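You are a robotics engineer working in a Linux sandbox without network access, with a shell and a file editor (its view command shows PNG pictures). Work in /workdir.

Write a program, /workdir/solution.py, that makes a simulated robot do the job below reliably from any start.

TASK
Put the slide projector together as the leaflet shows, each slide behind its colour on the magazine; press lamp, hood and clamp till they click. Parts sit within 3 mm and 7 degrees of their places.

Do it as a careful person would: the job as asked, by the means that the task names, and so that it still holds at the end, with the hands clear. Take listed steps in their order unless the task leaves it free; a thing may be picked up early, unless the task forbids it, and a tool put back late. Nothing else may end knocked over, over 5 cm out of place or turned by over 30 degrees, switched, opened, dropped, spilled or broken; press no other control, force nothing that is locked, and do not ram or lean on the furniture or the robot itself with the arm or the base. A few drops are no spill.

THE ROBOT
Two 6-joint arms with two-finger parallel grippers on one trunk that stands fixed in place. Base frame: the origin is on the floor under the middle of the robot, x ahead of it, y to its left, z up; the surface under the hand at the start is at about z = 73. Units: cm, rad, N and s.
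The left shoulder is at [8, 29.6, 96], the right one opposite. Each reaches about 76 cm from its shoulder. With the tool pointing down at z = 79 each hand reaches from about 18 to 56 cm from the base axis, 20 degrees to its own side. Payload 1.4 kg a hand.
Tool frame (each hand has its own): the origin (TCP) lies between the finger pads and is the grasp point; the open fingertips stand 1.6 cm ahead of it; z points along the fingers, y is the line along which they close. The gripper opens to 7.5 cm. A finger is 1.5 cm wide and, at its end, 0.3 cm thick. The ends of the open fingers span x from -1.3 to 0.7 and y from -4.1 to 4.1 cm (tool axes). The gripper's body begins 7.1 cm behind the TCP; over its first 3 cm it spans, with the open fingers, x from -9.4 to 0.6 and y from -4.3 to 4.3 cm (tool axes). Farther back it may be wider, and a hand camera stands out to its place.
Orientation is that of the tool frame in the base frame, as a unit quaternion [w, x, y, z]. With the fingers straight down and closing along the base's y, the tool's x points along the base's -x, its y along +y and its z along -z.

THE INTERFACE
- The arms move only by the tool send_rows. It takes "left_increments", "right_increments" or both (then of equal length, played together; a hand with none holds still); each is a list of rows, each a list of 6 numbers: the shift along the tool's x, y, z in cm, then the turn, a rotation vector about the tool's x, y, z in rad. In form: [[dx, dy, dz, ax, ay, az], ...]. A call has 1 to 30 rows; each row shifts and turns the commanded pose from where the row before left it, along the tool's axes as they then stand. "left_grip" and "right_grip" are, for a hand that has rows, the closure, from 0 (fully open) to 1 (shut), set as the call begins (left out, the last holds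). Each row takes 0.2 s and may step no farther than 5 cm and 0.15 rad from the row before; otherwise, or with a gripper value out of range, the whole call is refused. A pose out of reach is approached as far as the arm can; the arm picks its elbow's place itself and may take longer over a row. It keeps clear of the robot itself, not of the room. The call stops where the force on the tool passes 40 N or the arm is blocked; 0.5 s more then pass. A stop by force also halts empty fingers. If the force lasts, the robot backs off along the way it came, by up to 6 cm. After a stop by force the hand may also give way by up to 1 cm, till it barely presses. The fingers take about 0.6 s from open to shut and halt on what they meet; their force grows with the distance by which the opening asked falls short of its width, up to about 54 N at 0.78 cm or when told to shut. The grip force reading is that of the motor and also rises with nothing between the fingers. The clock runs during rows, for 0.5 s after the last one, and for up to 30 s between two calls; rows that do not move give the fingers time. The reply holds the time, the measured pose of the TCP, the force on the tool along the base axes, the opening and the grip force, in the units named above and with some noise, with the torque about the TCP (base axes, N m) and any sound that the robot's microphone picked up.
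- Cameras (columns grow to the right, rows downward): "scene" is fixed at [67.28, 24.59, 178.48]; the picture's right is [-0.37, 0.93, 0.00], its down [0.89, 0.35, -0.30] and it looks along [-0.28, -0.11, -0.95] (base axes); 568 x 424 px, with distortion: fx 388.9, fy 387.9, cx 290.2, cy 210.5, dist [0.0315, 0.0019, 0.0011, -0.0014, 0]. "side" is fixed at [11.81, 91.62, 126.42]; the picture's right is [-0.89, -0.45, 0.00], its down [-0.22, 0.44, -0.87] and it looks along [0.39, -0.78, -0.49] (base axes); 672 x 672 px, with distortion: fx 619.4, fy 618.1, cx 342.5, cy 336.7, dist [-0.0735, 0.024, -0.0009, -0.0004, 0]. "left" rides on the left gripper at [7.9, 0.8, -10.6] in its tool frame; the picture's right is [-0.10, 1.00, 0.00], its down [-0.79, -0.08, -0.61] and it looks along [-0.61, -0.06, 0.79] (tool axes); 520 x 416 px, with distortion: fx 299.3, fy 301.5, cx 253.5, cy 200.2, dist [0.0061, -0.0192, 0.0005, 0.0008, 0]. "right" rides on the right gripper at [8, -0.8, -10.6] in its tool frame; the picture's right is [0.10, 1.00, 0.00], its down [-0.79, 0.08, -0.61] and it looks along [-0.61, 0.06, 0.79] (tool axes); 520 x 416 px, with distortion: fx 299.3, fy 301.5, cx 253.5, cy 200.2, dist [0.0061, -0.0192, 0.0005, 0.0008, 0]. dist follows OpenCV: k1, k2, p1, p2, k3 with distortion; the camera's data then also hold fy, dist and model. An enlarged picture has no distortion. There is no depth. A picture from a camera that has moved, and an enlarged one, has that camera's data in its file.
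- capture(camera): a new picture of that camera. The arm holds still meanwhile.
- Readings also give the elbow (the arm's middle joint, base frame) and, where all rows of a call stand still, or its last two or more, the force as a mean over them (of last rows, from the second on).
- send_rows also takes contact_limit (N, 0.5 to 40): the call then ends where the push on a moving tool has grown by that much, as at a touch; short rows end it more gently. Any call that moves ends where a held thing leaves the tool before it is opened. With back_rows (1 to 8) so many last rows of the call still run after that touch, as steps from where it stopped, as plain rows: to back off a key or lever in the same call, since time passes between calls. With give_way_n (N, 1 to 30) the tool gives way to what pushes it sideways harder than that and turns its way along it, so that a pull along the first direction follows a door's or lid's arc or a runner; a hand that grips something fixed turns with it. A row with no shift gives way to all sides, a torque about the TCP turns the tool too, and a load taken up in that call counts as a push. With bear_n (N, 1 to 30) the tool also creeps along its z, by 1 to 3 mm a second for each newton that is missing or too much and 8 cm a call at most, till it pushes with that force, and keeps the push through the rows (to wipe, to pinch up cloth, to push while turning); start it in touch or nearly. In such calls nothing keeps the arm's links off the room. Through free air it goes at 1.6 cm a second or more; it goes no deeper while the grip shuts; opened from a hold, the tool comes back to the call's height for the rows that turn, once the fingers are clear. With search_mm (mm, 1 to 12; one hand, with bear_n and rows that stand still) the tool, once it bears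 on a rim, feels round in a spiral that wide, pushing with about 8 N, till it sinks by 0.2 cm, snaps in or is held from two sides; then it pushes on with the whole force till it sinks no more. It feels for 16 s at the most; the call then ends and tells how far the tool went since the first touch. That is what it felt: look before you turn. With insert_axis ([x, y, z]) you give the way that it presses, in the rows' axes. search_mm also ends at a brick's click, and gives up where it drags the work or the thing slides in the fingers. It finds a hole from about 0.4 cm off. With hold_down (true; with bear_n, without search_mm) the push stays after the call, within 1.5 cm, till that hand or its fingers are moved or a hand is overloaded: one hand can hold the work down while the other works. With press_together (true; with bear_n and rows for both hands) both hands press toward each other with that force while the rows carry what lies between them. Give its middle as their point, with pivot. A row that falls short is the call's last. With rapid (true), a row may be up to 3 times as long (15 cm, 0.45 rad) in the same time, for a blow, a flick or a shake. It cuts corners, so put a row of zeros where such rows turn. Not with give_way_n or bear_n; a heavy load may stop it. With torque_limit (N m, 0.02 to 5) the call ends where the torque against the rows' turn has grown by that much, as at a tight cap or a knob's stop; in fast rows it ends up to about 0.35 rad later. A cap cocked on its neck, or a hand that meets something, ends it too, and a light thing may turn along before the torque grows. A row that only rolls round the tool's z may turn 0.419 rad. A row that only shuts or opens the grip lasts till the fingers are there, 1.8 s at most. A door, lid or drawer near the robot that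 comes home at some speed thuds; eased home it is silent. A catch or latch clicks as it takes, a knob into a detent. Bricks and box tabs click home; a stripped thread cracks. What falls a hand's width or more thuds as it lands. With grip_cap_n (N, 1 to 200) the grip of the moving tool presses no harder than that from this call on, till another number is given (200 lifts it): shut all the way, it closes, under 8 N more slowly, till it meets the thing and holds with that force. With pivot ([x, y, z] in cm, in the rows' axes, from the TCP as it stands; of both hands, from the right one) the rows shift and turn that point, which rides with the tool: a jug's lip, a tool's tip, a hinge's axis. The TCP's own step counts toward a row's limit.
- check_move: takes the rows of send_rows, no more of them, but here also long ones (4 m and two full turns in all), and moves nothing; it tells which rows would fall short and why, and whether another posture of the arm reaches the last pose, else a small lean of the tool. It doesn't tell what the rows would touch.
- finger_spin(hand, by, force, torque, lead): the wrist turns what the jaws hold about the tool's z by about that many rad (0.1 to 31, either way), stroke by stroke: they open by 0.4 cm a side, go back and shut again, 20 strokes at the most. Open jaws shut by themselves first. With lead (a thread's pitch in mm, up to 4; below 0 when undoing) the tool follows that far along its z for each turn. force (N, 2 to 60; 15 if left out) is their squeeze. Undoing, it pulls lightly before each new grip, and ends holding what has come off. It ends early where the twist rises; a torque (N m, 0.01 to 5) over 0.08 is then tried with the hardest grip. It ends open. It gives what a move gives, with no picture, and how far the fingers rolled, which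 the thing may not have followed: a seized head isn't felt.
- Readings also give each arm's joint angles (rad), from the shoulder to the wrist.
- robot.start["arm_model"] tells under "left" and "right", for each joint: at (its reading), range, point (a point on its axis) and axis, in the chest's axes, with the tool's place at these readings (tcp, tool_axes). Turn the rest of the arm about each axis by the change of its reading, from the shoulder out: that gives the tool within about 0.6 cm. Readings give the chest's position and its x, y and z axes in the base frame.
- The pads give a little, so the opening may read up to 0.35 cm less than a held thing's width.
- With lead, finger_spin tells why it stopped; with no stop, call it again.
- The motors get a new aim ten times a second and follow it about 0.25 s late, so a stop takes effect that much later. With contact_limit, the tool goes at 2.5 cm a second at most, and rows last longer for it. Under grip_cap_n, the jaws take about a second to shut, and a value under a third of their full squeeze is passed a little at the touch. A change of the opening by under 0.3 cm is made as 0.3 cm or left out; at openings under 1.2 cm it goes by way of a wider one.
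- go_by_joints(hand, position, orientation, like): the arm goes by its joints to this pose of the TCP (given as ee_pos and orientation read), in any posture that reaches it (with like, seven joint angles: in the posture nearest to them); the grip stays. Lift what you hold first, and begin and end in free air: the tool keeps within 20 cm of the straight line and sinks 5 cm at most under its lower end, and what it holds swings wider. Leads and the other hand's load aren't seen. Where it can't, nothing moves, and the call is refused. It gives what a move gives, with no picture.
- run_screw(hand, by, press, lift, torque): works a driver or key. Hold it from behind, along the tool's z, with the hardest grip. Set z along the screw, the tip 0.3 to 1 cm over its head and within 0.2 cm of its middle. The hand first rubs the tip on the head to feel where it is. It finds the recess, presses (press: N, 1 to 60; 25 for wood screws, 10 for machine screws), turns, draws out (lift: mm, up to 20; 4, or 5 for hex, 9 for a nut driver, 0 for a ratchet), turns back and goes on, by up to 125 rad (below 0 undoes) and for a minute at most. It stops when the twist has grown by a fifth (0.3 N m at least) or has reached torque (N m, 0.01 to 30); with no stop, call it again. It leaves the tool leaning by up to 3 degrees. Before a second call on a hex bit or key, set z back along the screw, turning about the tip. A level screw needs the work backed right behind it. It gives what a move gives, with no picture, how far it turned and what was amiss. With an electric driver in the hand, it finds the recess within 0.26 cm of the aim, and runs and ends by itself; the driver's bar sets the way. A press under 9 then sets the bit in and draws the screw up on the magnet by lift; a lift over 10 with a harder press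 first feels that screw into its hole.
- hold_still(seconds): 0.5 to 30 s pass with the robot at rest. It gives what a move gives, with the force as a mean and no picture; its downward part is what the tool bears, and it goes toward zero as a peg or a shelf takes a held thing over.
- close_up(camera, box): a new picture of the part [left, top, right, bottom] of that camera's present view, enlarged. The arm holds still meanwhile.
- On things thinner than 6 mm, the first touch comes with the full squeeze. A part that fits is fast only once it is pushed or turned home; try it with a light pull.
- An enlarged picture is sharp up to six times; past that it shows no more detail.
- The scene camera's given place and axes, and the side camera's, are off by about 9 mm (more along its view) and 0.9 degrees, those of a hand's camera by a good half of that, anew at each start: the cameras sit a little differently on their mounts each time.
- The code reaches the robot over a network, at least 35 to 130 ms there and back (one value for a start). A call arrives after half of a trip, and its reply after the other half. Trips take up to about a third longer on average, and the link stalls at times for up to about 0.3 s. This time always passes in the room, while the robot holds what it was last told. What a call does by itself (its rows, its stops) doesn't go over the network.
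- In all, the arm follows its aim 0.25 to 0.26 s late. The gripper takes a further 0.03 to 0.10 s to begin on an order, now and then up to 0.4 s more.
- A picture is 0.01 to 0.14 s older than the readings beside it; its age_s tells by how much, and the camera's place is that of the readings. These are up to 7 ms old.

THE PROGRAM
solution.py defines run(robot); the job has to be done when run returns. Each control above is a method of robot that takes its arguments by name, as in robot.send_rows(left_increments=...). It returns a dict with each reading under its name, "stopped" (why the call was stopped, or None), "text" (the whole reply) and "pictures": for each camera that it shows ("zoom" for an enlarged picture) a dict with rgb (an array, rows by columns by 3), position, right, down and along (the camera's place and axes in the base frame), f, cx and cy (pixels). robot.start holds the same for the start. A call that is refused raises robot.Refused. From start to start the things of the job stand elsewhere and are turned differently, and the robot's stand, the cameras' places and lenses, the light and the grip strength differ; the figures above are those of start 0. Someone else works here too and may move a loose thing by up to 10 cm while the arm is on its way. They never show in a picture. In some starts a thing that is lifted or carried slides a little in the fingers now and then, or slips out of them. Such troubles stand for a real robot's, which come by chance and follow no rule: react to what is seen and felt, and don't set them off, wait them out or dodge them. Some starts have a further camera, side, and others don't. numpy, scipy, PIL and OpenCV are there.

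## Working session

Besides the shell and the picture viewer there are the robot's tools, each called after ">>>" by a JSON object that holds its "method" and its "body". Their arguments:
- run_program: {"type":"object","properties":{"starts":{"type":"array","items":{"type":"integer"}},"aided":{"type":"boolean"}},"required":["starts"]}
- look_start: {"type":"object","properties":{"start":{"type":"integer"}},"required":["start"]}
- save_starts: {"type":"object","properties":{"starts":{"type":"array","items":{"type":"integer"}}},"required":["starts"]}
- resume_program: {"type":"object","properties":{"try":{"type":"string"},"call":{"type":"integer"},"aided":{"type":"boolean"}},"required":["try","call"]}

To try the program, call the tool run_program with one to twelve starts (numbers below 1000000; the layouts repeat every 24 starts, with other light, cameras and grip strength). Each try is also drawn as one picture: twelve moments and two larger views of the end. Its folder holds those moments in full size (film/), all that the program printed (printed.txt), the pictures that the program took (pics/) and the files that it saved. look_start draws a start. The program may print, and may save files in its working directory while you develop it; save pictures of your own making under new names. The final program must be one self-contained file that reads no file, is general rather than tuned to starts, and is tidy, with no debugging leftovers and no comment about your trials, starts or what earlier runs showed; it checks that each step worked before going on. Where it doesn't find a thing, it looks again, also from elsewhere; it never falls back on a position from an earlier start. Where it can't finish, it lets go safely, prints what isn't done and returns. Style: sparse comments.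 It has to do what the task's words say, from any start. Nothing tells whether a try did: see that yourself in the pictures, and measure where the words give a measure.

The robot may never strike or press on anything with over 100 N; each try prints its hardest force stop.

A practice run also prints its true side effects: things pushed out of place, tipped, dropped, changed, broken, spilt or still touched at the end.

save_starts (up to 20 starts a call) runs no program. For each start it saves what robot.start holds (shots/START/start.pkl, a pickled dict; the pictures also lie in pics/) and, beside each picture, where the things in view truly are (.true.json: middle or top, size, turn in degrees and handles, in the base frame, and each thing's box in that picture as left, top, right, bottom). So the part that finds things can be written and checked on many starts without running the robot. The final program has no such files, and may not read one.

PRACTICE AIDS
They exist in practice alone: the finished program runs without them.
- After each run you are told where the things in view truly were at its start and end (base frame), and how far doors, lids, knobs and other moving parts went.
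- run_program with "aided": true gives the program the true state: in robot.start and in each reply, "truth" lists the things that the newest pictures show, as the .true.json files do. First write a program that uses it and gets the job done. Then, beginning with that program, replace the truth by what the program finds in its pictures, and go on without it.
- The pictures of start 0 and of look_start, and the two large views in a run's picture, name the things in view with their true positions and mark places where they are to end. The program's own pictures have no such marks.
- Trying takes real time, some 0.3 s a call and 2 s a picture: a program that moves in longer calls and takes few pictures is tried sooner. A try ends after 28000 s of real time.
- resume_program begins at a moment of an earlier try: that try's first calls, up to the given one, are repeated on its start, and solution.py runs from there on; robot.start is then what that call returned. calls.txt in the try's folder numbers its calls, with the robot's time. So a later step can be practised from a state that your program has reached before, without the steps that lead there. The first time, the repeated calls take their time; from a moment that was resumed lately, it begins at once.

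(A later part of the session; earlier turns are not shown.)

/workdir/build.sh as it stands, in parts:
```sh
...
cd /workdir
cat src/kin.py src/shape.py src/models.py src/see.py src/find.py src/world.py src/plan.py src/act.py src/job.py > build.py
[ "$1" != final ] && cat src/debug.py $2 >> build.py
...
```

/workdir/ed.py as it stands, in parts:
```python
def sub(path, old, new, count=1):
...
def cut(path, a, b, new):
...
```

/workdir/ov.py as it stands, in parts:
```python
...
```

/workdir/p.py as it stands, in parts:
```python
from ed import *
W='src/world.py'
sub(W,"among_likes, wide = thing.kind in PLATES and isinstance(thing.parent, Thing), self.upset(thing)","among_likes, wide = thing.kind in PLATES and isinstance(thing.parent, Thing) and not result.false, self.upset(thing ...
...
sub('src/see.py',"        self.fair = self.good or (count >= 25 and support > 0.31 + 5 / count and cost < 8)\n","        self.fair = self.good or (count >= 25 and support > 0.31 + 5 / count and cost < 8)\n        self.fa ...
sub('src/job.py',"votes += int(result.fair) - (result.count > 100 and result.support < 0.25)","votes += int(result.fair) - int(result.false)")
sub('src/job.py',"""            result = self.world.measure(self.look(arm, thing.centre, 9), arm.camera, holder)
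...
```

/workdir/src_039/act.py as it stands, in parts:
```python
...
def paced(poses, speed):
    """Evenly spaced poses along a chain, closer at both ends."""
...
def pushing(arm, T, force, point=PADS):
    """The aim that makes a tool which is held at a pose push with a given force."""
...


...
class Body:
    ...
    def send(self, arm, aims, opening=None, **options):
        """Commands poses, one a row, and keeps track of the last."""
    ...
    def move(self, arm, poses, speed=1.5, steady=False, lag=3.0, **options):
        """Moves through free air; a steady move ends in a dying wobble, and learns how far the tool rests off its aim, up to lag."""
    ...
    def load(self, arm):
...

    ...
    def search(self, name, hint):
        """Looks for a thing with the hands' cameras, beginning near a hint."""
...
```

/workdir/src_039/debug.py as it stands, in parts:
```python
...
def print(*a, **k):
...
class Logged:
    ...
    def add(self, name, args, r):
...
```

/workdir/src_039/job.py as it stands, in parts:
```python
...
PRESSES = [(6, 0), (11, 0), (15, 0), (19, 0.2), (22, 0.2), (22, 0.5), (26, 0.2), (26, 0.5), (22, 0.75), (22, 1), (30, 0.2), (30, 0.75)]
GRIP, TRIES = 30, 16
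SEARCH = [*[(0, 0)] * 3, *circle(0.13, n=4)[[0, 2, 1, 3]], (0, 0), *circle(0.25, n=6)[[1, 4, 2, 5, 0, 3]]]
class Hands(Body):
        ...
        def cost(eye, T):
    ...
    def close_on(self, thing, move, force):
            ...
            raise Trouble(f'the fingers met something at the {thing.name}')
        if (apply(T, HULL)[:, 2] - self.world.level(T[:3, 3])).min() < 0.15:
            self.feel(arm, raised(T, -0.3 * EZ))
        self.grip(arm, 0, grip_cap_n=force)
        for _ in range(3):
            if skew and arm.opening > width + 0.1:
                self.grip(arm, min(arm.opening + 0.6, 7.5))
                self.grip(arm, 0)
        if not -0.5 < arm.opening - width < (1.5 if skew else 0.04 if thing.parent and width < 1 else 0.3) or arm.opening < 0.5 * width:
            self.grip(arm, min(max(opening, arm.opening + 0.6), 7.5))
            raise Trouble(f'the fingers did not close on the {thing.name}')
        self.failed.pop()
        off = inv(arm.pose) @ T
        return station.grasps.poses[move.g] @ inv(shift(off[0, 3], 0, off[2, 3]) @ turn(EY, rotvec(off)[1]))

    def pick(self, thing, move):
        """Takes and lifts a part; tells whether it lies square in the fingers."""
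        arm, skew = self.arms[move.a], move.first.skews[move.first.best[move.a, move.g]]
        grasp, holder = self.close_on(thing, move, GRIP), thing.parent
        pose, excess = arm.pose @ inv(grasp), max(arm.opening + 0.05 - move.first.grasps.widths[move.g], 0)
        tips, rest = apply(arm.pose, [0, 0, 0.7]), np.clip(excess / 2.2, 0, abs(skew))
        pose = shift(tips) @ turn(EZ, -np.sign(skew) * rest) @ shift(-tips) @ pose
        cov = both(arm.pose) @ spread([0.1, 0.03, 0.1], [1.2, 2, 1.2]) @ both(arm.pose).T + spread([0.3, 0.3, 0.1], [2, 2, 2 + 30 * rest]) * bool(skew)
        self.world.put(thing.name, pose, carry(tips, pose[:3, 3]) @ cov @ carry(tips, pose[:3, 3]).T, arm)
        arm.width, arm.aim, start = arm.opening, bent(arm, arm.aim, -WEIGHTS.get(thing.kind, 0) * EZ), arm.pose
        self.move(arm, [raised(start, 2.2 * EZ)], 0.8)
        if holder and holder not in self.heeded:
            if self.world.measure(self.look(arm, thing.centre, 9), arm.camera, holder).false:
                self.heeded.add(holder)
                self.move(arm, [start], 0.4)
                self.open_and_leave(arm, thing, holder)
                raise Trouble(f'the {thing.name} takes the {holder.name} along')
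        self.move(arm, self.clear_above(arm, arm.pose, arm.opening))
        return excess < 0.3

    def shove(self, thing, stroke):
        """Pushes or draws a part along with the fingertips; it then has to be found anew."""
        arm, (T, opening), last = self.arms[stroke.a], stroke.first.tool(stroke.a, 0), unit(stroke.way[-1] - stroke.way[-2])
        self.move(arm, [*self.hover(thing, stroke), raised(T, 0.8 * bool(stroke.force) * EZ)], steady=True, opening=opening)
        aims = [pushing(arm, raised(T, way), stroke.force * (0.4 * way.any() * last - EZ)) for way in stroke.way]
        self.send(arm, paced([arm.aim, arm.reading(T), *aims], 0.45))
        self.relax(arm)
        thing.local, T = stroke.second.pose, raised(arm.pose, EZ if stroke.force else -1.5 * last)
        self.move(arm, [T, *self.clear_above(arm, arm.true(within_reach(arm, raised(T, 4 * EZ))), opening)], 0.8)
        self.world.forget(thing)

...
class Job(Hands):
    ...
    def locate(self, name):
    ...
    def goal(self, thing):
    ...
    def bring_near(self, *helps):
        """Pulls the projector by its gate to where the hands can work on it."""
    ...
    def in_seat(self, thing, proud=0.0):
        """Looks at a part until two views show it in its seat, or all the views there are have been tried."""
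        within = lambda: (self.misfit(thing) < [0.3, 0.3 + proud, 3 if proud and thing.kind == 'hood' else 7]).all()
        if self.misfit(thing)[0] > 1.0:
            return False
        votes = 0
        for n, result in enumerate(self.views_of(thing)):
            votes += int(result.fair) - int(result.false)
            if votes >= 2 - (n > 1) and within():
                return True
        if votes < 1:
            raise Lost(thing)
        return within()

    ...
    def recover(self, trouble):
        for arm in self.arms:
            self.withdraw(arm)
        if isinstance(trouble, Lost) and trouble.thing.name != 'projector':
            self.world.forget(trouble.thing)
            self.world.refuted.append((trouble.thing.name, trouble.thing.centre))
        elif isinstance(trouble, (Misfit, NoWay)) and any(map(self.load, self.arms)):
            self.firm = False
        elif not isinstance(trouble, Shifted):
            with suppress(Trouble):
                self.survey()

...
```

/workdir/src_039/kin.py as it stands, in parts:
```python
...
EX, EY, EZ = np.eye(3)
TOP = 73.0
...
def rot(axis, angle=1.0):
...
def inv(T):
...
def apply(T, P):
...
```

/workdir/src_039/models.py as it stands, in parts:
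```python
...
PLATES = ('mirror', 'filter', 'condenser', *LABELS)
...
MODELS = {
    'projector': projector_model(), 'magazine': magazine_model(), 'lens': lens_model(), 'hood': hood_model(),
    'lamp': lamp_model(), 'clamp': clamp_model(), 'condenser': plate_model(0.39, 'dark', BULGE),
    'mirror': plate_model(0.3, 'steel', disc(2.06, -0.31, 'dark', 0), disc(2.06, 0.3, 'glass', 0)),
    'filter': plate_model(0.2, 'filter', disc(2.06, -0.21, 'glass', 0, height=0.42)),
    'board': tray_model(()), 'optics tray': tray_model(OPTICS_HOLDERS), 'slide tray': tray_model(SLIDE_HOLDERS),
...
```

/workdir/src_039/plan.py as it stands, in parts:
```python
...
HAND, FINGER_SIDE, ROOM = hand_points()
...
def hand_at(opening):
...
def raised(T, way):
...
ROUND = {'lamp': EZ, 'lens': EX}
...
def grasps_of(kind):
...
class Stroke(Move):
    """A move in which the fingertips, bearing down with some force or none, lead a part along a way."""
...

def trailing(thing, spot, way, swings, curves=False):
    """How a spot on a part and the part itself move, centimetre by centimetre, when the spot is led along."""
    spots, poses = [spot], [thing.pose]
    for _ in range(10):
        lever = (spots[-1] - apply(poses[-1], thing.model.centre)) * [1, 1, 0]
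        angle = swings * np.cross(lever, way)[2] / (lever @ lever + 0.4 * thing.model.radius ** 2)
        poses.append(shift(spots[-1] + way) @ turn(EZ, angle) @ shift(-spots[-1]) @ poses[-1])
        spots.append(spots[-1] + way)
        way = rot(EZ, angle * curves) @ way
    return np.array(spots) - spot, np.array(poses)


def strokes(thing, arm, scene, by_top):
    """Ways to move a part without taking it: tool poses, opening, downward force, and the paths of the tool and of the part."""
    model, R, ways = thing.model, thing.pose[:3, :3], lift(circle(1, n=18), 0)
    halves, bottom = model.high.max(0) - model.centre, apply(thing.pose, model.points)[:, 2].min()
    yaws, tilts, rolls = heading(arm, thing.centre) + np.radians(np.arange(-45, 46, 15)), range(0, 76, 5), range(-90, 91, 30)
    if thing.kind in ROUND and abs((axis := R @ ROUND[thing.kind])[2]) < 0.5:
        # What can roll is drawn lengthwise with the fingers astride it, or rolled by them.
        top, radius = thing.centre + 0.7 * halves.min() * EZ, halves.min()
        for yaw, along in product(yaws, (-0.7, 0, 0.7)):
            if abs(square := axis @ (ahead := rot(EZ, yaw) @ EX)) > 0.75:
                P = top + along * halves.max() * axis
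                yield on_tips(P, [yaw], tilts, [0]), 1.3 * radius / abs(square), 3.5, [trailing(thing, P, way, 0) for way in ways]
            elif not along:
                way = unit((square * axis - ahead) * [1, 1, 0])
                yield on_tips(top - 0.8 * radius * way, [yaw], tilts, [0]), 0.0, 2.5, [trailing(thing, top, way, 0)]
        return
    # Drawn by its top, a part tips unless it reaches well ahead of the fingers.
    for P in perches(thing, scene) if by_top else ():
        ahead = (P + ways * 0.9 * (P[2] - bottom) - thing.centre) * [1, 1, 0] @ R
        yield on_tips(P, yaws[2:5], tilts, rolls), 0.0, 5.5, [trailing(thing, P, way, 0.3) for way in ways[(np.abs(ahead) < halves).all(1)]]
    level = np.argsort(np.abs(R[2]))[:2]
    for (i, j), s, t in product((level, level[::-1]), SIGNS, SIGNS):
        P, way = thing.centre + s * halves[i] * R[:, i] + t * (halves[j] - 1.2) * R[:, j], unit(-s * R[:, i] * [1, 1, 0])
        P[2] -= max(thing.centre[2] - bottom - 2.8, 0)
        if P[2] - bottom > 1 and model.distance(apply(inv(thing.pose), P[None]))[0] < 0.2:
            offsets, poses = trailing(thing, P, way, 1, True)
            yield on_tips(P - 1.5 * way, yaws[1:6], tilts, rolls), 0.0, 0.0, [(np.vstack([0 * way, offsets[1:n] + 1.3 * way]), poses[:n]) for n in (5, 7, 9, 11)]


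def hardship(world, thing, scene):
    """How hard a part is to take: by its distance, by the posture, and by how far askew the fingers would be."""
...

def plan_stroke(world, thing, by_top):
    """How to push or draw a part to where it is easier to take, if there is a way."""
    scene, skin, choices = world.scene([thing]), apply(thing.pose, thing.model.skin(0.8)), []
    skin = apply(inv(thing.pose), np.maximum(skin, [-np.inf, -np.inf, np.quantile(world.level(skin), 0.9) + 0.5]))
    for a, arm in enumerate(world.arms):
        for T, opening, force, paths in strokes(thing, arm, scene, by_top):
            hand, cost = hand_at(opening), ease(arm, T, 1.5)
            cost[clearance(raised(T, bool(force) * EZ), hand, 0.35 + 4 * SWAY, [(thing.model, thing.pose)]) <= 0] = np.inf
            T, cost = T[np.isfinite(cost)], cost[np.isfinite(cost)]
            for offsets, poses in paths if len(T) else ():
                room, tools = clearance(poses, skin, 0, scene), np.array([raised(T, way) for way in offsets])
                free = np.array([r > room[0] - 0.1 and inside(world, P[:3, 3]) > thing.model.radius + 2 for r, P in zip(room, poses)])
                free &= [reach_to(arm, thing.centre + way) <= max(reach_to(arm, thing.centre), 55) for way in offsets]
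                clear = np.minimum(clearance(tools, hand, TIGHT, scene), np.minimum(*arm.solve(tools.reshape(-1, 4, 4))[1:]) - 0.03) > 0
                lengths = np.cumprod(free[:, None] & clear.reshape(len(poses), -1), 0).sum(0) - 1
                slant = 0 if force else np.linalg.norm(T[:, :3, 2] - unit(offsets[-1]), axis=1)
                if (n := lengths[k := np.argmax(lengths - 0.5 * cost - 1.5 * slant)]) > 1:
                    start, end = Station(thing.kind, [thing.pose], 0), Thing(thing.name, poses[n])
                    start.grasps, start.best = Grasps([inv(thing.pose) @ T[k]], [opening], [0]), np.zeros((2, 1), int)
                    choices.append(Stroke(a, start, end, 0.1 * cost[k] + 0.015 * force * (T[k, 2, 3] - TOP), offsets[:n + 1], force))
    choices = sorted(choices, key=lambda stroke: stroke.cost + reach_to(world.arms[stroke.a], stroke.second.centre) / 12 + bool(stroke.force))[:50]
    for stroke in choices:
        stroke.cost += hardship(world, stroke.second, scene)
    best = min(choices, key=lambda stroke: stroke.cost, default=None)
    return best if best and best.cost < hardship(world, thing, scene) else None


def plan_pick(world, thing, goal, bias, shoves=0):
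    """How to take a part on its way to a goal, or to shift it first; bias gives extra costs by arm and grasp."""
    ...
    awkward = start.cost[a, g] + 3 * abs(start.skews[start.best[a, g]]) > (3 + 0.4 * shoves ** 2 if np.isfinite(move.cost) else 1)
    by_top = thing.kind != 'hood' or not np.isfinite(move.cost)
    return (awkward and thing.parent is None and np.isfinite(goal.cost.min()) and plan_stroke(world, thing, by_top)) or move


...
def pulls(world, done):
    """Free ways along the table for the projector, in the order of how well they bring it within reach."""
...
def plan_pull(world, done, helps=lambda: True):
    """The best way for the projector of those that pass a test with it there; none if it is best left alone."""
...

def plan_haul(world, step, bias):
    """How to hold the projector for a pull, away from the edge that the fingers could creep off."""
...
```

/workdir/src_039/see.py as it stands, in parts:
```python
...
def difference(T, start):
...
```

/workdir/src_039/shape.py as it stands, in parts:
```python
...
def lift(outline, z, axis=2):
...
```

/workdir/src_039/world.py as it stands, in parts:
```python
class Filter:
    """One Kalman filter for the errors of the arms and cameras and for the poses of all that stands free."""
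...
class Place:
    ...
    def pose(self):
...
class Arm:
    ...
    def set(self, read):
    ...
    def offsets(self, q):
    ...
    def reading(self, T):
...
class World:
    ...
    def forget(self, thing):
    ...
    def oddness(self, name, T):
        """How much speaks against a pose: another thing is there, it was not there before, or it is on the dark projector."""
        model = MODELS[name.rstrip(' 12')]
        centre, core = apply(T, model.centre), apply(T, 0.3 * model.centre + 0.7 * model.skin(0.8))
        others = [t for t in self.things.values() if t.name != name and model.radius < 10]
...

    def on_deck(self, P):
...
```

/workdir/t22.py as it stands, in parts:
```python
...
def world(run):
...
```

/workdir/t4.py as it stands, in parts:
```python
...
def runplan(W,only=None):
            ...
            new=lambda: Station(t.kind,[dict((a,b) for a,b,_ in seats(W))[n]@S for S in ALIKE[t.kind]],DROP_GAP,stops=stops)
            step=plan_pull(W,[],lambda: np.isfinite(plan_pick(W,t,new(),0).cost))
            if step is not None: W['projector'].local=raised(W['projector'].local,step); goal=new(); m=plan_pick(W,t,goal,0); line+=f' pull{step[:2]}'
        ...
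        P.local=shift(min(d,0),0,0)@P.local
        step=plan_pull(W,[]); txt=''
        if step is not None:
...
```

```bash
cd /workdir; awk '/== condenser 2/{f=1} f' runs/039_start121/trace.txt | head -75 | sed 's/  */ /g; s/ [a-z 12]*[?!]* [0-9.]*\/[0-9]*\/c[0-9]* d=[0-9.,]*;//g' | cut -c1-130 | grep -v 'tra \|tr \|approach\|close_on'; R=300 python stockov.py runs/039_start121 "condenser 2" 4 2>&1 | tail -3
```

```text
 == condenser 2 (call 140, t=272.6)
 in_seat False [44.26 -4.2 61.42] [-44.65 -0.25 2.08]
 plan_pick L g=569 w=5.00 cost=1.20 skew=0 tilts 14>60 0.3s
 plan_pick L g=569 w=5.00 cost=1.20 skew=0 tilts 14>60 0.3s
 #141 t=277.6 l n=16 [48.7, 55.14, 87.18] F[-0.9, -0.4, -0.2] op=5.94/0.0 
 #142 t=280.2 l n=10 [47.75, 51.76, 83.91] F[-0.9, -0.8, -1.0] op=7.49/0.1 
 @143 *condenser!! 0.23/237/c5 d=0.00,0.0
 #144 t=285.5 l n=22 [45.63, 58.42, 84.2] F[-0.3, 0.4, -0.4] op=7.49/0.0 
 @145 *condenser!! 0.25/286/c12 d=0.00,0.0
the condenser 2 is not where it was
 #146 t=290.8 l n=22 [12.83, 61.6, 101.67] F[-0.2, -0.1, -0.9] op=7.49/0.0 
 #147 t=296.4 r n=25 [15.22, -58.91, 102.22] F[0.0, 0.9, 0.0] op=7.49/0.2 
 stock @155
 *projector 0.43/900/c0 d=0.03,0.0
found condenser 2[47.4 18.8 77. ] missing []
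 in_seat False [ 9.56 -2.32 86.42] [-10.12 4.86 3.98]
 plan_pick L g=3129 w=5.00 cost=6.02 skew=0 tilts 5>0 via [49. 46. 74.55] up [-1. 0. 0.] 3.5s
 plan_pick L g=3129 w=5.00 cost=6.02 skew=0 tilts 5>0 via [49. 46. 74.55] up [-1. 0. 0.] 3.6s
 #156 t=312.1 l n=22 [49.75, 20.14, 86.62] F[-4.3, 0.9, -0.1] op=5.9/0.1 
 @157 *condenser? 0.41/176/c2 d=0.34,3.8
 #158 t=316.6 l n=17 [48.76, 25.47, 83.72] F[0.9, 0.6, 0.3] op=7.49/0.1 
 @159 *condenser 0.72/116/c2 d=0.81,8.5
 plan_pick L g=1049 w=5.00 cost=3.65 skew=12 tilts 22>60 0.7s
 #160 t=323.9 l n=29 [46.78, 22.99, 86.29] F[0.9, 0.5, -0.4] op=7.49/0.0 
 #161 t=328.1 l n=18 [46.75, 22.53, 81.14] F[2.0, 0.5, 0.1] op=7.49/0.2 
 @162 *condenser!! 0.25/142/c0 d=0.00,0.0
 #163 t=332.9 l n=20 [46.95, 22.09, 78.56] F[-1.0, -0.1, 1.1] op=7.49/0.0 
 #164 t=336.3 l n=14 [46.96, 22.09, 78.53] F[-0.6, 0.6, 0.2] op=7.49/0.1 
 #165 t=337.9 l n=2 [46.74, 22.05, 78.46] F[-1.3, -0.8, 0.0] op=5.8/29.8 
 #166 t=339.0 l n=2 [46.83, 22.03, 78.56] F[-1.1, -0.5, -0.3] op=6.41/0.1 
 #167 t=340.2 l n=2 [46.78, 22.02, 78.5] F[-0.7, -0.7, -0.3] op=5.8/30.3 
 #168 t=341.3 l n=2 [46.83, 22.02, 78.52] F[-0.1, -0.2, -0.6] op=6.41/0.0 
 #169 t=342.5 l n=2 [46.77, 22.03, 78.49] F[-0.7, -1.3, 0.0] op=5.8/29.9 
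 #170 t=343.6 l n=2 [46.84, 22.03, 78.49] F[-0.9, -0.3, -0.5] op=6.41/0.1 
 #171 t=344.8 l n=2 [46.77, 22.0, 78.5] F[-1.4, 0.2, 0.7] op=5.8/30.4 
 #172 t=346.0 l n=3 [46.67, 22.04, 78.69] F[1.5, -1.5, -7.1] op=5.8/29.7 
 #173 t=347.1 l n=3 [46.77, 21.96, 78.54] F[1.4, 1.2, -0.2] op=5.8/29.8 
the left arm was held up
 #174 t=347.9 l n=1 [46.77, 21.96, 78.55] F[0.7, 0.7, -0.4] op=5.8/29.5 
 #175 t=350.7 l n=11 [45.09, 21.76, 83.5] F[-2.4, 0.0, -0.1] op=1.3/0.0 stopped in row 7 (left hand): the held thing left the tool
 #176 t=355.3 l n=20 [13.04, 61.57, 100.98] F[-0.4, -0.1, -0.4] op=0.0/0.1 
 stock @184
 *projector 0.44/900/c4 d=0.06,0.1
found condenser 2[47.1 19.1 77. ] missing []
 in_seat False [ 9.73 -2.27 86.32] [-10.31 4.52 4.02]
 plan_pick L g=2658 w=5.00 cost=5.83 skew=0 tilts 34>53 via [49. 46. 76.3] up [ 0. -1. -0.] 3.8s
 plan_pick L g=2658 w=5.00 cost=5.83 skew=0 tilts 34>53 via [49. 46. 76.3] up [ 0. -1. -0.] 3.7s
 #185 t=371.1 l n=21 [46.52, 16.51, 85.99] F[-0.3, -0.6, 0.2] op=5.9/0.0 
 @186 *condenser!! 0.00/0/c0 d=0.00,0.0
 #187 t=377.8 l n=28 [47.46, 21.62, 86.09] F[1.6, 0.0, -0.9] op=7.49/0.0 
 @188 *condenser!! 0.32/83/c8 d=0.00,0.0
the condenser 2 is not where it was
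 #189 t=384.1 l n=27 [12.85, 61.49, 100.99] F[0.2, 1.2, 0.4] op=7.49/0.1 
 stock @197
 *projector 0.45/900/c3 d=0.04,0.0
found condenser 2[48.4 53.5 73.9] missing []
 in_seat False [43.97 -5.43 93.21] [-44.39 0.02 0.85]
 plan_pick L g=3984 w=5.00 cost=2.86 skew=0 tilts 32>60 0.3s
 plan_pick L g=3984 w=5.00 cost=2.86 skew=0 tilts 32>60 0.3s
 #198 t=391.6 l n=14 [45.53, 58.08, 86.37] F[0.6, 1.5, 0.6] op=5.9/0.0 
 @199 *condenser!! 0.35/253/c9 d=0.00,0.0
 #200 t=394.7 l n=11 [50.69, 49.79, 81.03] F[0.1, 0.3, 0.1] op=7.49/0.2 
 @201 *condenser 0.55/240/c13 d=0.43,11.4
 plan_pick L g=3984 w=5.00 cost=3.20 skew=0 tilts 36>60 0.3s
    run,name,cols=f'runs/{sys.argv[1]}',sys.argv[2],int(sys.argv[3]); V={}; f=open(run+'/views.pkl','rb')
                                                                              ~~~~^^^^^^^^^^^^^^^^^^^^^^^
FileNotFoundError: [Errno 2] No such file or directory: 'runs/runs/039_start121/views.pkl'
```

```bash
cd /workdir; W=400 R=1.6 python zoomov.py runs/039_start121 "condenser 2" 3 143 145 157 159 199 201 2>&1 | tail -3
```

```text
(no output)
```

View /workdir/v/a.png

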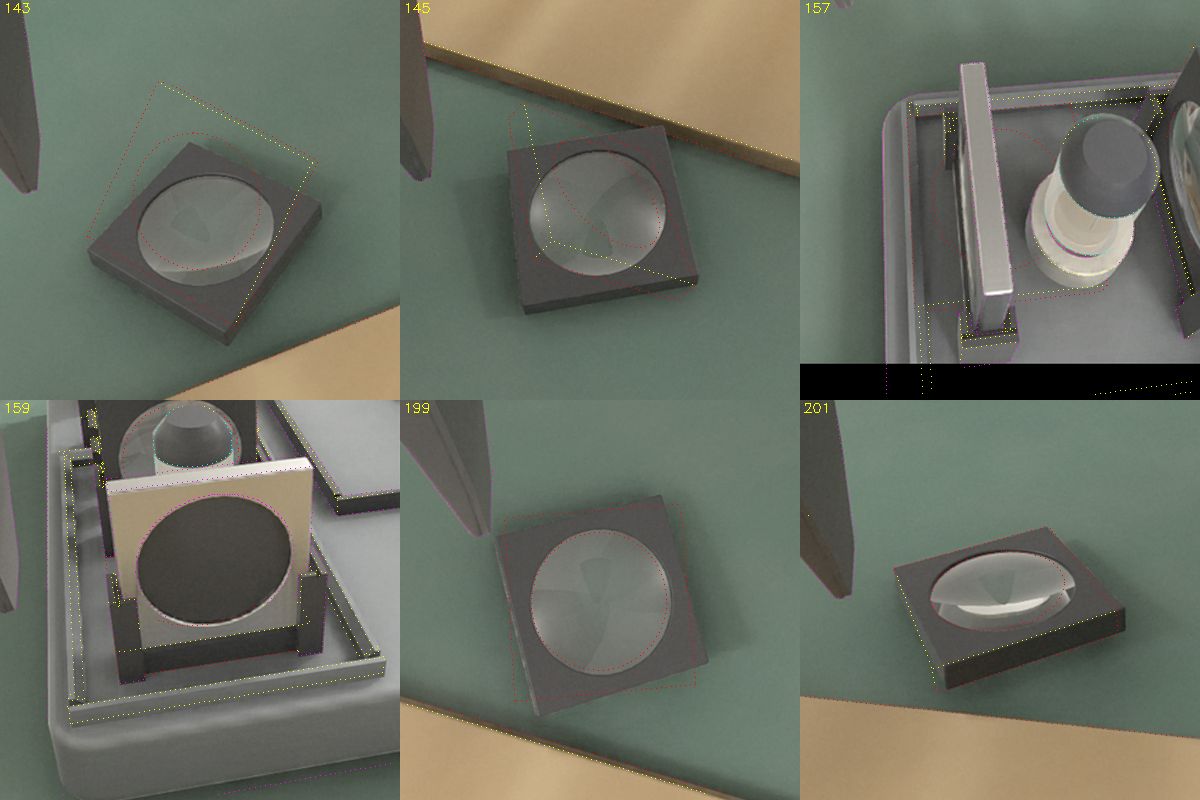

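```bash
cd /workdir
cat ed.py; python - <<'E'
from ed import *
J,P,W,A='src/job.py','src/plan.py','src/world.py','src/act.py'
# shove
sub(J,'''        aims = [pushing(arm, raised(T, way), stroke.force * (0.4 * way.any() * last - EZ)) for way in stroke.way]
        self.send(arm, paced([arm.aim, arm.reading(T), *aims], 0.45))
''','''        for way in stroke.way:
            self.send(arm, paced([arm.aim, pushing(arm, raised(T, way), stroke.force * (0.4 * way.any() * last - EZ))], 0.45))
            if arm.pose[2, 3] < T[2, 3] - 0.9:
                break
''')
sub(J,'''        thing.local, T = stroke.second.pose, raised(arm.pose, EZ if stroke.force else -1.5 * last)
''','''        thing.local, T = stroke.second.pose, raised(arm.pose, (T[2, 3] + 1 - arm.pose[2, 3]) * EZ if stroke.force else -1.5 * last)
''')
sub(J,'"""Pushes or draws a part along with the fingertips; it then has to be found anew."""','"""Pushes or draws a part along with the fingertips, till they slide off it at the most; it then has to be found anew."""')
sub(J,"3 if proud and thing.kind == 'hood' else 7","1.8 if proud and thing.kind == 'hood' else 7")
sub(J,"(1.5 if skew else 0.04 if thing.parent and width < 1 else 0.3)","(0.04 if thing.parent and width < 1 else min(0.3 + 2 * abs(skew), 1.5))")
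sub(J,"GRIP, TRIES = 30, 16","GRIP, TRIES = 30, 22")
E
grep -n "search\|last_seen\|refuted\|plan_pull\|bring_near" src/*.py | grep -v '^src/debug'
```

```text
def sub(path, old, new, count=1):
    s=open(path).read()
    assert old in s, (path, old[:60])
    open(path,'w').write(s.replace(old,new) if count==0 else s.replace(old,new,count))
def cut(path, a, b, new):
    s=open(path).read(); i=s.index(a); j=s.index(b,i) if b else len(s)
    open(path,'w').write(s[:i]+new+s[j:])
src/act.py:52:        k = min(np.searchsorted(marks, at), len(lengths)) - 1
src/act.py:108:        self.clicks += bool(re.search(r'heard:.*(snap|click)', reply['text']))
src/act.py:326:    def search(self, name, hint):
src/job.py:300:        if name not in world.things and not self.search(name, world.last_seen.get(name, np.array([50, 0, TOP]))):
src/job.py:314:    def bring_near(self, *helps):
src/job.py:317:        step = plan_pull(world, self.done, *helps) if helps or self.pulls < 4 else None
src/job.py:401:            self.bring_near()
src/job.py:404:                self.bring_near(lambda: np.isfinite(plan(0).cost))
src/job.py:436:            self.world.refuted.append((trouble.thing.name, trouble.thing.centre))
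src/plan.py:507:def plan_pull(world, done, helps=lambda: True):
src/see.py:72:        k = np.searchsorted(ends, at)
src/world.py:172:        self.filter, self.things, self.last_seen = Filter(), {}, {}
src/world.py:179:        self.outline, self.looks, self.missed, self.refuted = np.zeros((0, 3)), 0, [], []
src/world.py:288:        self.last_seen[thing.name] = self.things.pop(thing.name).centre
src/world.py:318:        refuted = sum(n == name and np.linalg.norm(P - centre) < 1.5 for n, P in self.refuted)
src/world.py:319:        return (shared > 0.35) + 0.15 * (refuted + (name != 'projector' and self.on_deck(centre)))
```

```bash
cd /workdir; python - <<'E'
from ed import *
J,P,W,A='src/job.py','src/plan.py','src/world.py','src/act.py'
cut(P,'def plan_pull(','def plan_haul(','''def plan_pull(world, done, hardness):
    """The best way for the projector of those that leave the next part easy enough to fit; none if it is best left alone."""
    projector, steps, costs = world['projector'], [], []
    for step in pulls(world, done):
        new = len(steps) < 20 and all(np.linalg.norm(step - other) > 1.9 for other in steps)
        if not step.any() or (new and np.isfinite(plan_haul(world, step, 0).cost)):
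            home, projector.local = projector.local, raised(projector.local, step)
            cost, projector.local = hardness(), home
            steps.append(step)
            costs.append(cost + 0.15 * len(costs))
            if cost < (9 if step.any() and len(steps) > 1 else np.inf):
                break
    step = steps[np.argmin(costs)]
    return step if step.any() and np.isfinite(min(costs)) else None


''')
sub(P,'def trailing(thing, spot, way, swings, curves=False):','def trailing(thing, spot, way, swings):')
sub(P,'''        way = rot(EZ, angle * curves) @ way
''','')
sub(P,'offsets, poses = trailing(thing, P, way, 1, True)','offsets, poses = trailing(thing, P, way, 0.3)')
sub(P,'''def plan_stroke(world, thing, by_top):
    """How to push or draw a part to where it is easier to take, if there is a way."""
''','''def plan_stroke(world, thing, needed):
    """How to push or draw a part to where it is easier to take; unless that is needed, only for a clear gain."""
''')
sub(P,'strokes(thing, arm, scene, by_top):\n            hand',"strokes(thing, arm, scene, needed or thing.kind != 'hood'):\n            hand")
sub(P,'''                    choices.append(Stroke(a, start, end, 0.1 * cost[k] + 0.015 * force * (T[k, 2, 3] - TOP), offsets[:n + 1], force))
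''','''                    unsure = 0.015 * force * (T[k, 2, 3] - TOP) + 0.5 * abs(offsets[n] @ thing.pose[:3, :3] @ ROUND.get(thing.kind, np.zeros(3)))
                    choices.append(Stroke(a, start, end, 0.1 * cost[k] + unsure, offsets[:n + 1], force))
''')
sub(P,'return best if best and best.cost < hardship(world, thing, scene) else None','return best if best and best.cost < hardship(world, thing, scene) + (1 if needed else -1) else None')
sub(P,'''    by_top = thing.kind != 'hood' or not np.isfinite(move.cost)
''','')
sub(P,'plan_stroke(world, thing, by_top)) or move','plan_stroke(world, thing, np.isinf(move.cost))) or move')
sub(J,'def bring_near(self, *helps):','def bring_near(self, hardness):')
sub(J,'''        step = plan_pull(world, self.done, *helps) if helps or self.pulls < 4 else None
        if step is None or not np.isfinite(plan_haul(world, step, 0).cost):
            return
''','''        step = plan_pull(world, self.done, hardness) if self.pulls < 4 or np.isinf(hardness()) else None
        if step is None:
            return
''')
sub(J,'''            self.bring_near()
            thing, plan = self.locate(name), lambda bias: plan_pick(self.world, thing, self.goal(thing), bias, self.shoves)
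            if not np.isfinite(plan(0).cost):
                self.bring_near(lambda: np.isfinite(plan(0).cost))
''','''            plan = lambda bias: plan_pick(self.world, thing, self.goal(thing), bias, self.shoves)
            self.bring_near(lambda: plan(0).cost)
''')
# search
sub(A,'''    def search(self, name, hint):
        """Looks for a thing with the hands' cameras, beginning near a hint."""
        spots = [np.array([x, y, TOP]) for x in (34, 50, 66) for y in range(-40, 61, 20)]
        for point in [np.array([*hint[:2], TOP])] * 2 + sorted(spots, key=lambda P: np.linalg.norm(P - hint)):
''','''    def search(self, name, spots=()):
        """Looks for a thing with the hands' cameras: where it was last seen, and then at some spots."""
        hint = self.world.last_seen.get(name, np.array([50, 0, TOP]))
        for point in [np.array([*hint[:2], TOP])] * 2 + sorted(spots, key=lambda P: np.linalg.norm(P - hint)):
''')
sub(J,"not self.search(name, world.last_seen.get(name, np.array([50, 0, TOP]))):","not self.search(name, lift(np.array(list(product((34, 50, 66), range(-40, 61, 20)))), TOP)):")
sub(J,'''        if isinstance(trouble, Lost) and trouble.thing.name != 'projector':
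            self.world.forget(trouble.thing)
            self.world.refuted.append((trouble.thing.name, trouble.thing.centre))
''','''        if isinstance(trouble, Lost) and (thing := trouble.thing).name != 'projector':
            self.world.forget(thing)
            with suppress(Trouble):
                if thing.parent or self.world.on_deck(thing.centre) or not self.search(thing.name):
                    self.world.refuted.append((thing.name, thing.centre))
''')
sub(W,'''"""How much speaks against a pose: another thing is there, it was not there before, or it is on the dark projector."""
        model = MODELS[name.rstrip(' 12')]
''','''"""How much speaks against a pose: another thing is there, it was not there before, it leans, or it is on the dark projector."""
        model = MODELS[kind := name.rstrip(' 12')]
''')
sub(W,'''        return (shared > 0.35) + 0.15 * (refuted + (name != 'projector' and self.on_deck(centre)))
''','''        aboard = (name != 'projector' and self.on_deck(centre)) * (0.15 if name in self.handled else 0.4)
        return (shared > 0.35) + 0.15 * refuted + 0.1 * (kind in PLATES and 0.3 < abs(T[2, 0]) < 0.9) + aboard
''')
sub(W,"self.filter, self.things, self.last_seen = Filter(), {}, {}","self.filter, self.things, self.last_seen, self.handled = Filter(), {}, {}, set()")
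sub(J,'''        arm.width, arm.aim, start = arm.opening''','''        self.world.handled.add(thing.name)
        arm.width, arm.aim, start = arm.opening''')
sub('t4.py',"lambda: np.isfinite(plan_pick(W,t,new(),0).cost))","lambda: plan_pick(W,t,new(),0).cost)")
sub('t4.py',"plan_pull(W,[]);","plan_pull(W,[],lambda: 0);")
E
grep -n "def lift" -A3 src/*.py; cat t2.py | head -40; time bash all24.sh t4.py
```

```text
src/shape.py:37:def lift(outline, z, axis=2):
src/shape.py-38-    ring = np.column_stack([outline, np.full(len(outline), z)])
src/shape.py-39-    return ring[:, [[2, 0, 1], [0, 2, 1], [0, 1, 2]][axis]]
src/shape.py-40-
from lib import *
import time
NAMES={'slide projector':'projector','slide magazine':'magazine','lamp mirror':'mirror','heat filter':'filter'}
def tname(t): n=t['name']; return NAMES.get(n) or (n.split()[0] if n.endswith(' slide') else n.split()[-1])
CEN={'projector':[0,0,4.8],'magazine':[.76,0,1.3],'lamp':[0,0,3],'hood':[0,0,4.3]}
if __name__=='__main__':
  cams,trays=pickle.load(open('cams.pkl','rb'))
  for s in map(int,sys.argv[1:]):
    t=time.time(); v=mosaic(s); S=Survey(v); W=World(startof(s)); assert np.allclose(W.overhead.pose,v.pose,atol=.02); RES={}; oa=W.adopt; W.adopt=lambda v,c,n,r:(RES.update({n:r}),oa(v,c,n,r))[1]; W.take_stock(S); F=W.things; t=time.time()-t
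    for n,f in F.items(): r=RES.get(n,Fit(0,1)); f.merit,f.support,f.colour=r.merit,r.support,r.colour
    C=cams[s]@inv(v.pose); assert np.allclose(v.pose,W.overhead.pose); line=''; tr=truth(s)
    for n,f in F.items():
        if n=='leaflet': continue
        if n in('clamp',) or 'tray' in n: 
            if 'tray' in n:
                d=np.abs(difference(C@f.pose,trays['left' if 'opt' in n else 'right'][s])).max()
                if d<.8: continue
                line+=' BAD'
            line+=f' {n[:4]} {f.merit:.2f}'; continue
        c=apply(C@f.pose,CEN.get(n,[0,0,0])); d=min(np.linalg.norm(c-x['centre']) for x in tr if tname(x)==f.kind)
        if d>.9 or f.merit<.45: line+=f' {n}[{d:.1f}] {f.support:.2f}/{f.colour:.2f}'
    miss=[n for n in ['projector','leaflet','slide tray','optics tray','mirror','filter','hood','magazine','lens','clamp','lamp','condenser 1','condenser 2',*LABELS] if n not in F]
    print(s,line,'MISS' if miss else '',*miss,f'{t:.0f}s')
    sc=[(f.model,f.pose) for n,f in F.items()]
    im=draw(v,sc,[],s=1,gamma=.85,spacing=2); uv=v.project(np.array([f.pose[:3,3] for n,f in F.items()])); lo=np.maximum(uv.min(0)-110,0).astype(int); hi=(uv.max(0)+110).astype(int)
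    cv2.imwrite(f'v/det{s}.png',im[lo[1]:hi[1],lo[0]:hi[0]])
    pickle.dump(({n:C@f.pose for n,f in F.items()},apply(C,v.on_level(S.outline,TOP))),open(f'v/det{s}.pkl','wb'))
0 x=40 pull [-11.   0.] L w=0.8 c=0.3 tilt=22 |  lamp*!5.4 clam*3.8 7s
1 x=40 pull [-9.  0.] L w=0.8 c=0.3 tilt=23 |  clam*7.6 6s
2 x=47   lamp*!3.7 4s
3 x=41 pull [-9.  2.] L w=0.8 c=0.3 tilt=23 |  lamp*!4.4 clam*8.8 5s
4 x=46 pull [-8. -2.] L w=0.8 c=0.6 tilt=38 |  lamp*!4.4 hood3.5 clam*11.7 7s
5 x=48 pull [-11.  -2.] L w=0.8 c=1.0 tilt=45 |  lamp*!4.9 hood*~13.6 clam*5.4 5s
6 x=46 pull [-9. -2.] R w=0.8 c=0.5 tilt=30 |  lamp*!4.5 cond*4.2 clam*9.8 8s
7 x=50 pull [-6.  4.] R w=0.8 c=0.9 tilt=46 |  lamp*!4.5 clam*10.4 5s
8 x=47   hood*3.8 3s
9 x=41 pull [-8. -4.] L w=0.8 c=0.3 tilt=15 |  clam*5.4 4s
10 x=40 pull [-11.  -4.] L w=0.8 c=0.3 tilt=22 |  lamp*!5.5 cond*4.5 clam*6.4 6s
11 x=43 pull [-8.  2.] R w=0.8 c=0.3 tilt=23 |  lamp*!4.5 clam*6.1 5s
12 x=46   lamp*!5.4 lens!3.4 6s
13 x=48 pull [-7. -4.] L w=0.8 c=0.4 tilt=30 |  lamp*!4.7 clam*14.4 10s
14 x=48 pull [-6. -4.] R w=0.8 c=1.8 tilt=53 |  lamp!3.2 hood*4.4 lens*!6.8 clam*10.3 5s
15 x=45   lamp*!4.1 3s
16 x=41 pull [-9. -2.] R w=0.8 c=0.4 tilt=30 |  lamp*!4.6 hood~7.3 4s
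17 x=44 pull [-9.  0.] L w=0.8 c=0.5 tilt=30 |  lamp*!3.9 3s
18 x=43 pull [-11.   0.] L w=0.8 c=0.4 tilt=30 |  cond*5.3 hood~7.0 lens!4.0 clam*8.2 8s
19 x=48   lamp*!6.2 hood*4.0 clam*5.2 5s
20 x=48 pull [-7. -2.] R w=0.8 c=0.3 tilt=22 |  lamp*!4.6 cond*3.5 clam*8.7 6s
21 x=44 pull [-7.  0.] R w=0.8 c=0.5 tilt=30 |  lamp*!7.2 hood~4.9 clam*9.1 7s
22 x=47 pull [-16.   0.] L w=0.8 c=1.7 tilt=53 |  lamp*!5.4 cond3.0 drag4N9cm/65/8.0 lens!2.3 6s
23 x=48 pull [-7.  4.] L w=0.8 c=0.4 tilt=30 |  hood~5.7 clam*12.4 maga*3.8 9s
real	1m12.834s
user	2m14.532s
sys	0m1.317s
```

```bash
cd /workdir; grep -n -i -A8 "def hood" src/models.py | cut -c1-200; python - <<'E'
from lib import *
G=grasps_of('hood')
for g in (274,631,562,490,204,280,491,232,658,561,657,87,589):
    T=G.poses[g]; P=apply(T,hand_at(2.9)[FINGER_SIDE!=0]); k=P[:,2].argmin()
    print(g,'lowest',P[k].round(2),'tilt',np.degrees(np.arccos(-T[2,2])).round(),'dir',np.sign(T[0,2]),'cost',G.costs[g].round(2))
E
```

```text
79:def hood_model():
80-    vents = [box(x - 0.114, x + 0.114, s * 3.69, s * 3.7, 2.32, 5.33, 'dark') for s in SIGNS for x in -5.12 + 0.702 * np.arange(9)]
81-    return Model([box(-6.6, 6.6, -3.69, 3.69, 0, 6.8, 'cream'), rounded(-4.72, 2.86, -1.45, 1.45, 6.8, 8.56, 0.17, 0.17, 'dark', foot=False),
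82-                  disc(1.89, 6.6, 'glass', 0, (0, 3.3)), *vents])
83-
84-
85-def lamp_model():
86-    return Model([lathe([(0, 0.63), (0.15, 0.8), (1.69, 0.8)], 'brass'),
87-                  lathe([(1.69, 0.82), (2.08, 1.1), (5.02, 1.1)], 'bulb', edges='outline'),
274 lowest [-3.93 -1.75  7.28] tilt 68.0 dir 1.0 cost 0.67
631 lowest [ 2.26 -1.75  7.26] tilt 60.0 dir 1.0 cost 0.63
562 lowest [ 0.96 -1.75  7.26] tilt 52.0 dir 1.0 cost 0.64
490 lowest [-0.44 -1.75  7.26] tilt 60.0 dir 1.0 cost 0.63
204 lowest [ 2.44 -1.75  6.87] tilt 60.0 dir 1.0 cost 0.2
280 lowest [-4.34 -1.75  7.3 ] tilt 38.0 dir 1.0 cost 0.67
491 lowest [-0.54 -1.75  7.26] tilt 52.0 dir 1.0 cost 0.64
232 lowest [1.81 1.75 6.91] tilt 68.0 dir -1.0 cost 0.23
658 lowest [2.14 1.75 7.26] tilt 60.0 dir -1.0 cost 0.68
561 lowest [ 1.06 -1.75  7.26] tilt 60.0 dir 1.0 cost 0.63
657 lowest [2.24 1.75 7.26] tilt 52.0 dir -1.0 cost 0.68
87 lowest [-1.56 -1.75  6.87] tilt 60.0 dir 1.0 cost 0.2
589 lowest [0.83 1.75 7.28] tilt 68.0 dir -1.0 cost 0.63
```

```bash
cd /workdir; cat > t35.py <<'E'
import pickle, glob, re, numpy as np, os
from lib import inv, difference
np.set_printoptions(precision=1, suppress=True)
def views(r):
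    out=[]
    with open(r+'/views.pkl','rb') as f:
        while True:
            try: out.append(pickle.load(f))
            except EOFError: return out
for r in sorted(glob.glob('runs/02[89]*')+glob.glob('runs/0[34]*')):
    if not os.path.exists(r+'/trace.txt'): continue
    L=open(r+'/trace.txt').read().split('\n'); on=False; plan=''; V=None
    for i,l in enumerate(L):
        if '== ' in l: on='hood' in l
        if on and 'plan_pick' in l: plan=l
        if on and 'close_on' in l and 'skew=0' not in plan and 'plan_haul' not in L[i-1]:
            V=V or views(r)
            j=i+1; ops=[]
            while L[j].startswith('   '):
                m=re.search(r'#(\d+).*op=([\d.]+)',L[j])
                if m: ops.append((int(m.group(1)),float(m.group(2))))
                j+=1
            n=next((n for n,o in ops if o<5.5),ops[-1][0])
            b=[v for v in V if v[0]<n and 'hood' in v[2]][-1][2]['hood']; a=[v for v in V if v[0]>n and 'hood' in v[2]]
            a=a[1][2]['hood']; ok='did not' not in L[j]
            print(r[5:],re.sub(r' w=.*skew',' skew',plan[14:]).split('>')[0],'tilt',np.degrees(b[2,:2]),[o for _,o in ops if o<6][:7:2],'OK' if ok else f'moved {(inv(b)@a)[:2,3]} turned {np.degrees(difference(a,b)[5]):.0f}')
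E
python t35.py
```

```text
028_start77 g=658 skew=-24 tilts 57 tilt [ 2.7 -3.8] [3.0, 3.0] OK
028_start88 g=274 skew=48 tilts 69 tilt [ 1.1 -5.7] [0.0] moved [ 1.2 -0.3] turned 6
028_start88 g=631 skew=48 tilts 61 tilt [ 0.8 -6.8] [0.0] moved [-0.8  0.6] turned 6
028_start88 g=562 skew=48 tilts 53 tilt [-0.2 -7.3] [0.0] moved [-0.2  1. ] turned 1
028_start88 g=490 skew=36 tilts 60 tilt [-0.3 -0.3] [0.0] moved [0.5 1.4] turned 8
028_start88 g=280 skew=48 tilts 39 tilt [0.6 0.7] [0.0] moved [ 2.4 -0.4] turned 0
028_start88 g=491 skew=36 tilts 52 tilt [-0.2  0.1] [0.0] moved [0.7 0.7] turned 16
028_start88 g=87 skew=12 tilts 60 tilt [-0.3 -0.2] [5.19, 5.19, 2.97, 2.97] OK
028_start90 g=232 skew=36 tilts 67 tilt [0.1 0. ] [3.01, 3.01, 3.04, 3.04] OK
030_start101 g=658 skew=-24 tilts 57 tilt [ 3.1 -4.1] [3.01, 2.98, 2.98] OK
030_start114 g=204 skew=-48 tilts 60 tilt [0.  0.3] [0.0] moved [-1.2 -0. ] turned -8
030_start114 g=561 skew=-36 tilts 60 tilt [-0.   0.3] [2.95, 2.95] OK
039_start125 g=658 skew=-24 tilts 57 tilt [ 3.2 -4.6] [2.95, 2.95] OK
039_start136 g=204 skew=36 tilts 59 tilt [-1.2 -6. ] [3.33, 2.98, 2.98] OK
039_start138 g=274 skew=-36 tilts 67 tilt [-1.1  7.3] [0.0] moved [1.6 0.1] turned -2
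039_start138 g=274 skew=-36 tilts 66 tilt [-1.3  7. ] [0.0] moved [1.7 0.2] turned -2
039_start138 g=274 skew=-36 tilts 66 tilt [-1.5  6.5] [0.0] moved [ 2.1 -0.6] turned 1
039_start138 g=274 skew=-36 tilts 67 tilt [-1.   5.6] [3.0, 3.0] OK
039_start143 g=657 skew=36 tilts 52 tilt [-0.1  0.1] [2.98, 2.98] OK
```

```bash
cd /workdir; for n in 022 023 028 030 039; do cat runs/${n}_*/trace.txt 2>/dev/null | grep -v '^ \|^found\|^cpu\|^$\|^shove\|^The proj' | sed 's/red\|orange\|yellow\|green\|blue\|purple\|white/SLIDE/g; s/row [0-9]*/row/' | cut -c1-80 | sort | uniq -c | sort -rn | sed "s/^/$n/" | grep -v 'Not done' | head -14; done
```

```text
022     18 the condenser 2 is not where it was
022     16 there is no way to take the lens
022     13 the right arm was held up
022      4 the condenser 1 is not where it was
022      4 no click lamp
022      3 the left arm was held up
022      3 the SLIDE is not where it was
022      2 the slide tray is not where it was
022      2 the fingers met something at the clamp
022      2 the SLIDE does not go in
022      1 there is no way to take the condenser 2
022      1 the projector is not where it was
022      1 the lens slipped out of the fingers
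022      1 the lens could not be fitted
023     30 there is no way to take the hood
023     20 no click lamp
023     17 the projector is not where it was
023      4 the fingers did not close on the hood
023      3 the hood could not be fitted
023      2 the SLIDE does not go in
023      1 the magazine is not where it was
023      1 the left arm was stopped: stopped in row (left hand): the held thing left the to
023      1 the hood slipped out of the fingers
023      1 the clamp slipped out of the fingers
028     30 there is no way to take the lens
028      6 the fingers did not close on the hood
028      5 there is no way to take the hood
028      2 the lens could not be fitted
028      2 the condenser 2 has slid in the fingers
028      2 no click hood
028      1 the place for the hood is no longer free
028      1 the magazine is not where it was
028      1 the left arm was held up
028      1 the lamp has slid in the fingers
028      1 the hood could not be fitted
028      1 the fingers did not close on the lens
028      1 the condenser 2 is not where it was
028      1 the condenser 1 is not where it was
030      4 no click hood
030      2 the projector is not where it was
030      2 the clamp is not where it was
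030      2 no click clamp
030      1 the right arm was held up
030      1 the fingers met something at the hood
030      1 the fingers did not close on the hood
030      1 the condenser 2 is not where it was
030      1 the clamp is nowhere to be seen
030      1 the SLIDE slipped out of the fingers
030      1 the SLIDE has moved
039      8 the clamp has moved
039      5 the condenser 2 is not where it was
039      3 there is no way to take the lens
039      3 there is no way to take the hood
039      3 the fingers did not close on the hood
039      2 the condenser 2 has slid in the fingers
039      2 no click hood
039      1 the projector is not where it was
039      1 the magazine is not where it was
039      1 the left arm was held up
039      1 the fingers met something at the hood
039      1 the fingers met something at the clamp
039      1 the fingers did not close on the condenser 2
039      1 the clamp is nowhere to be seen
```

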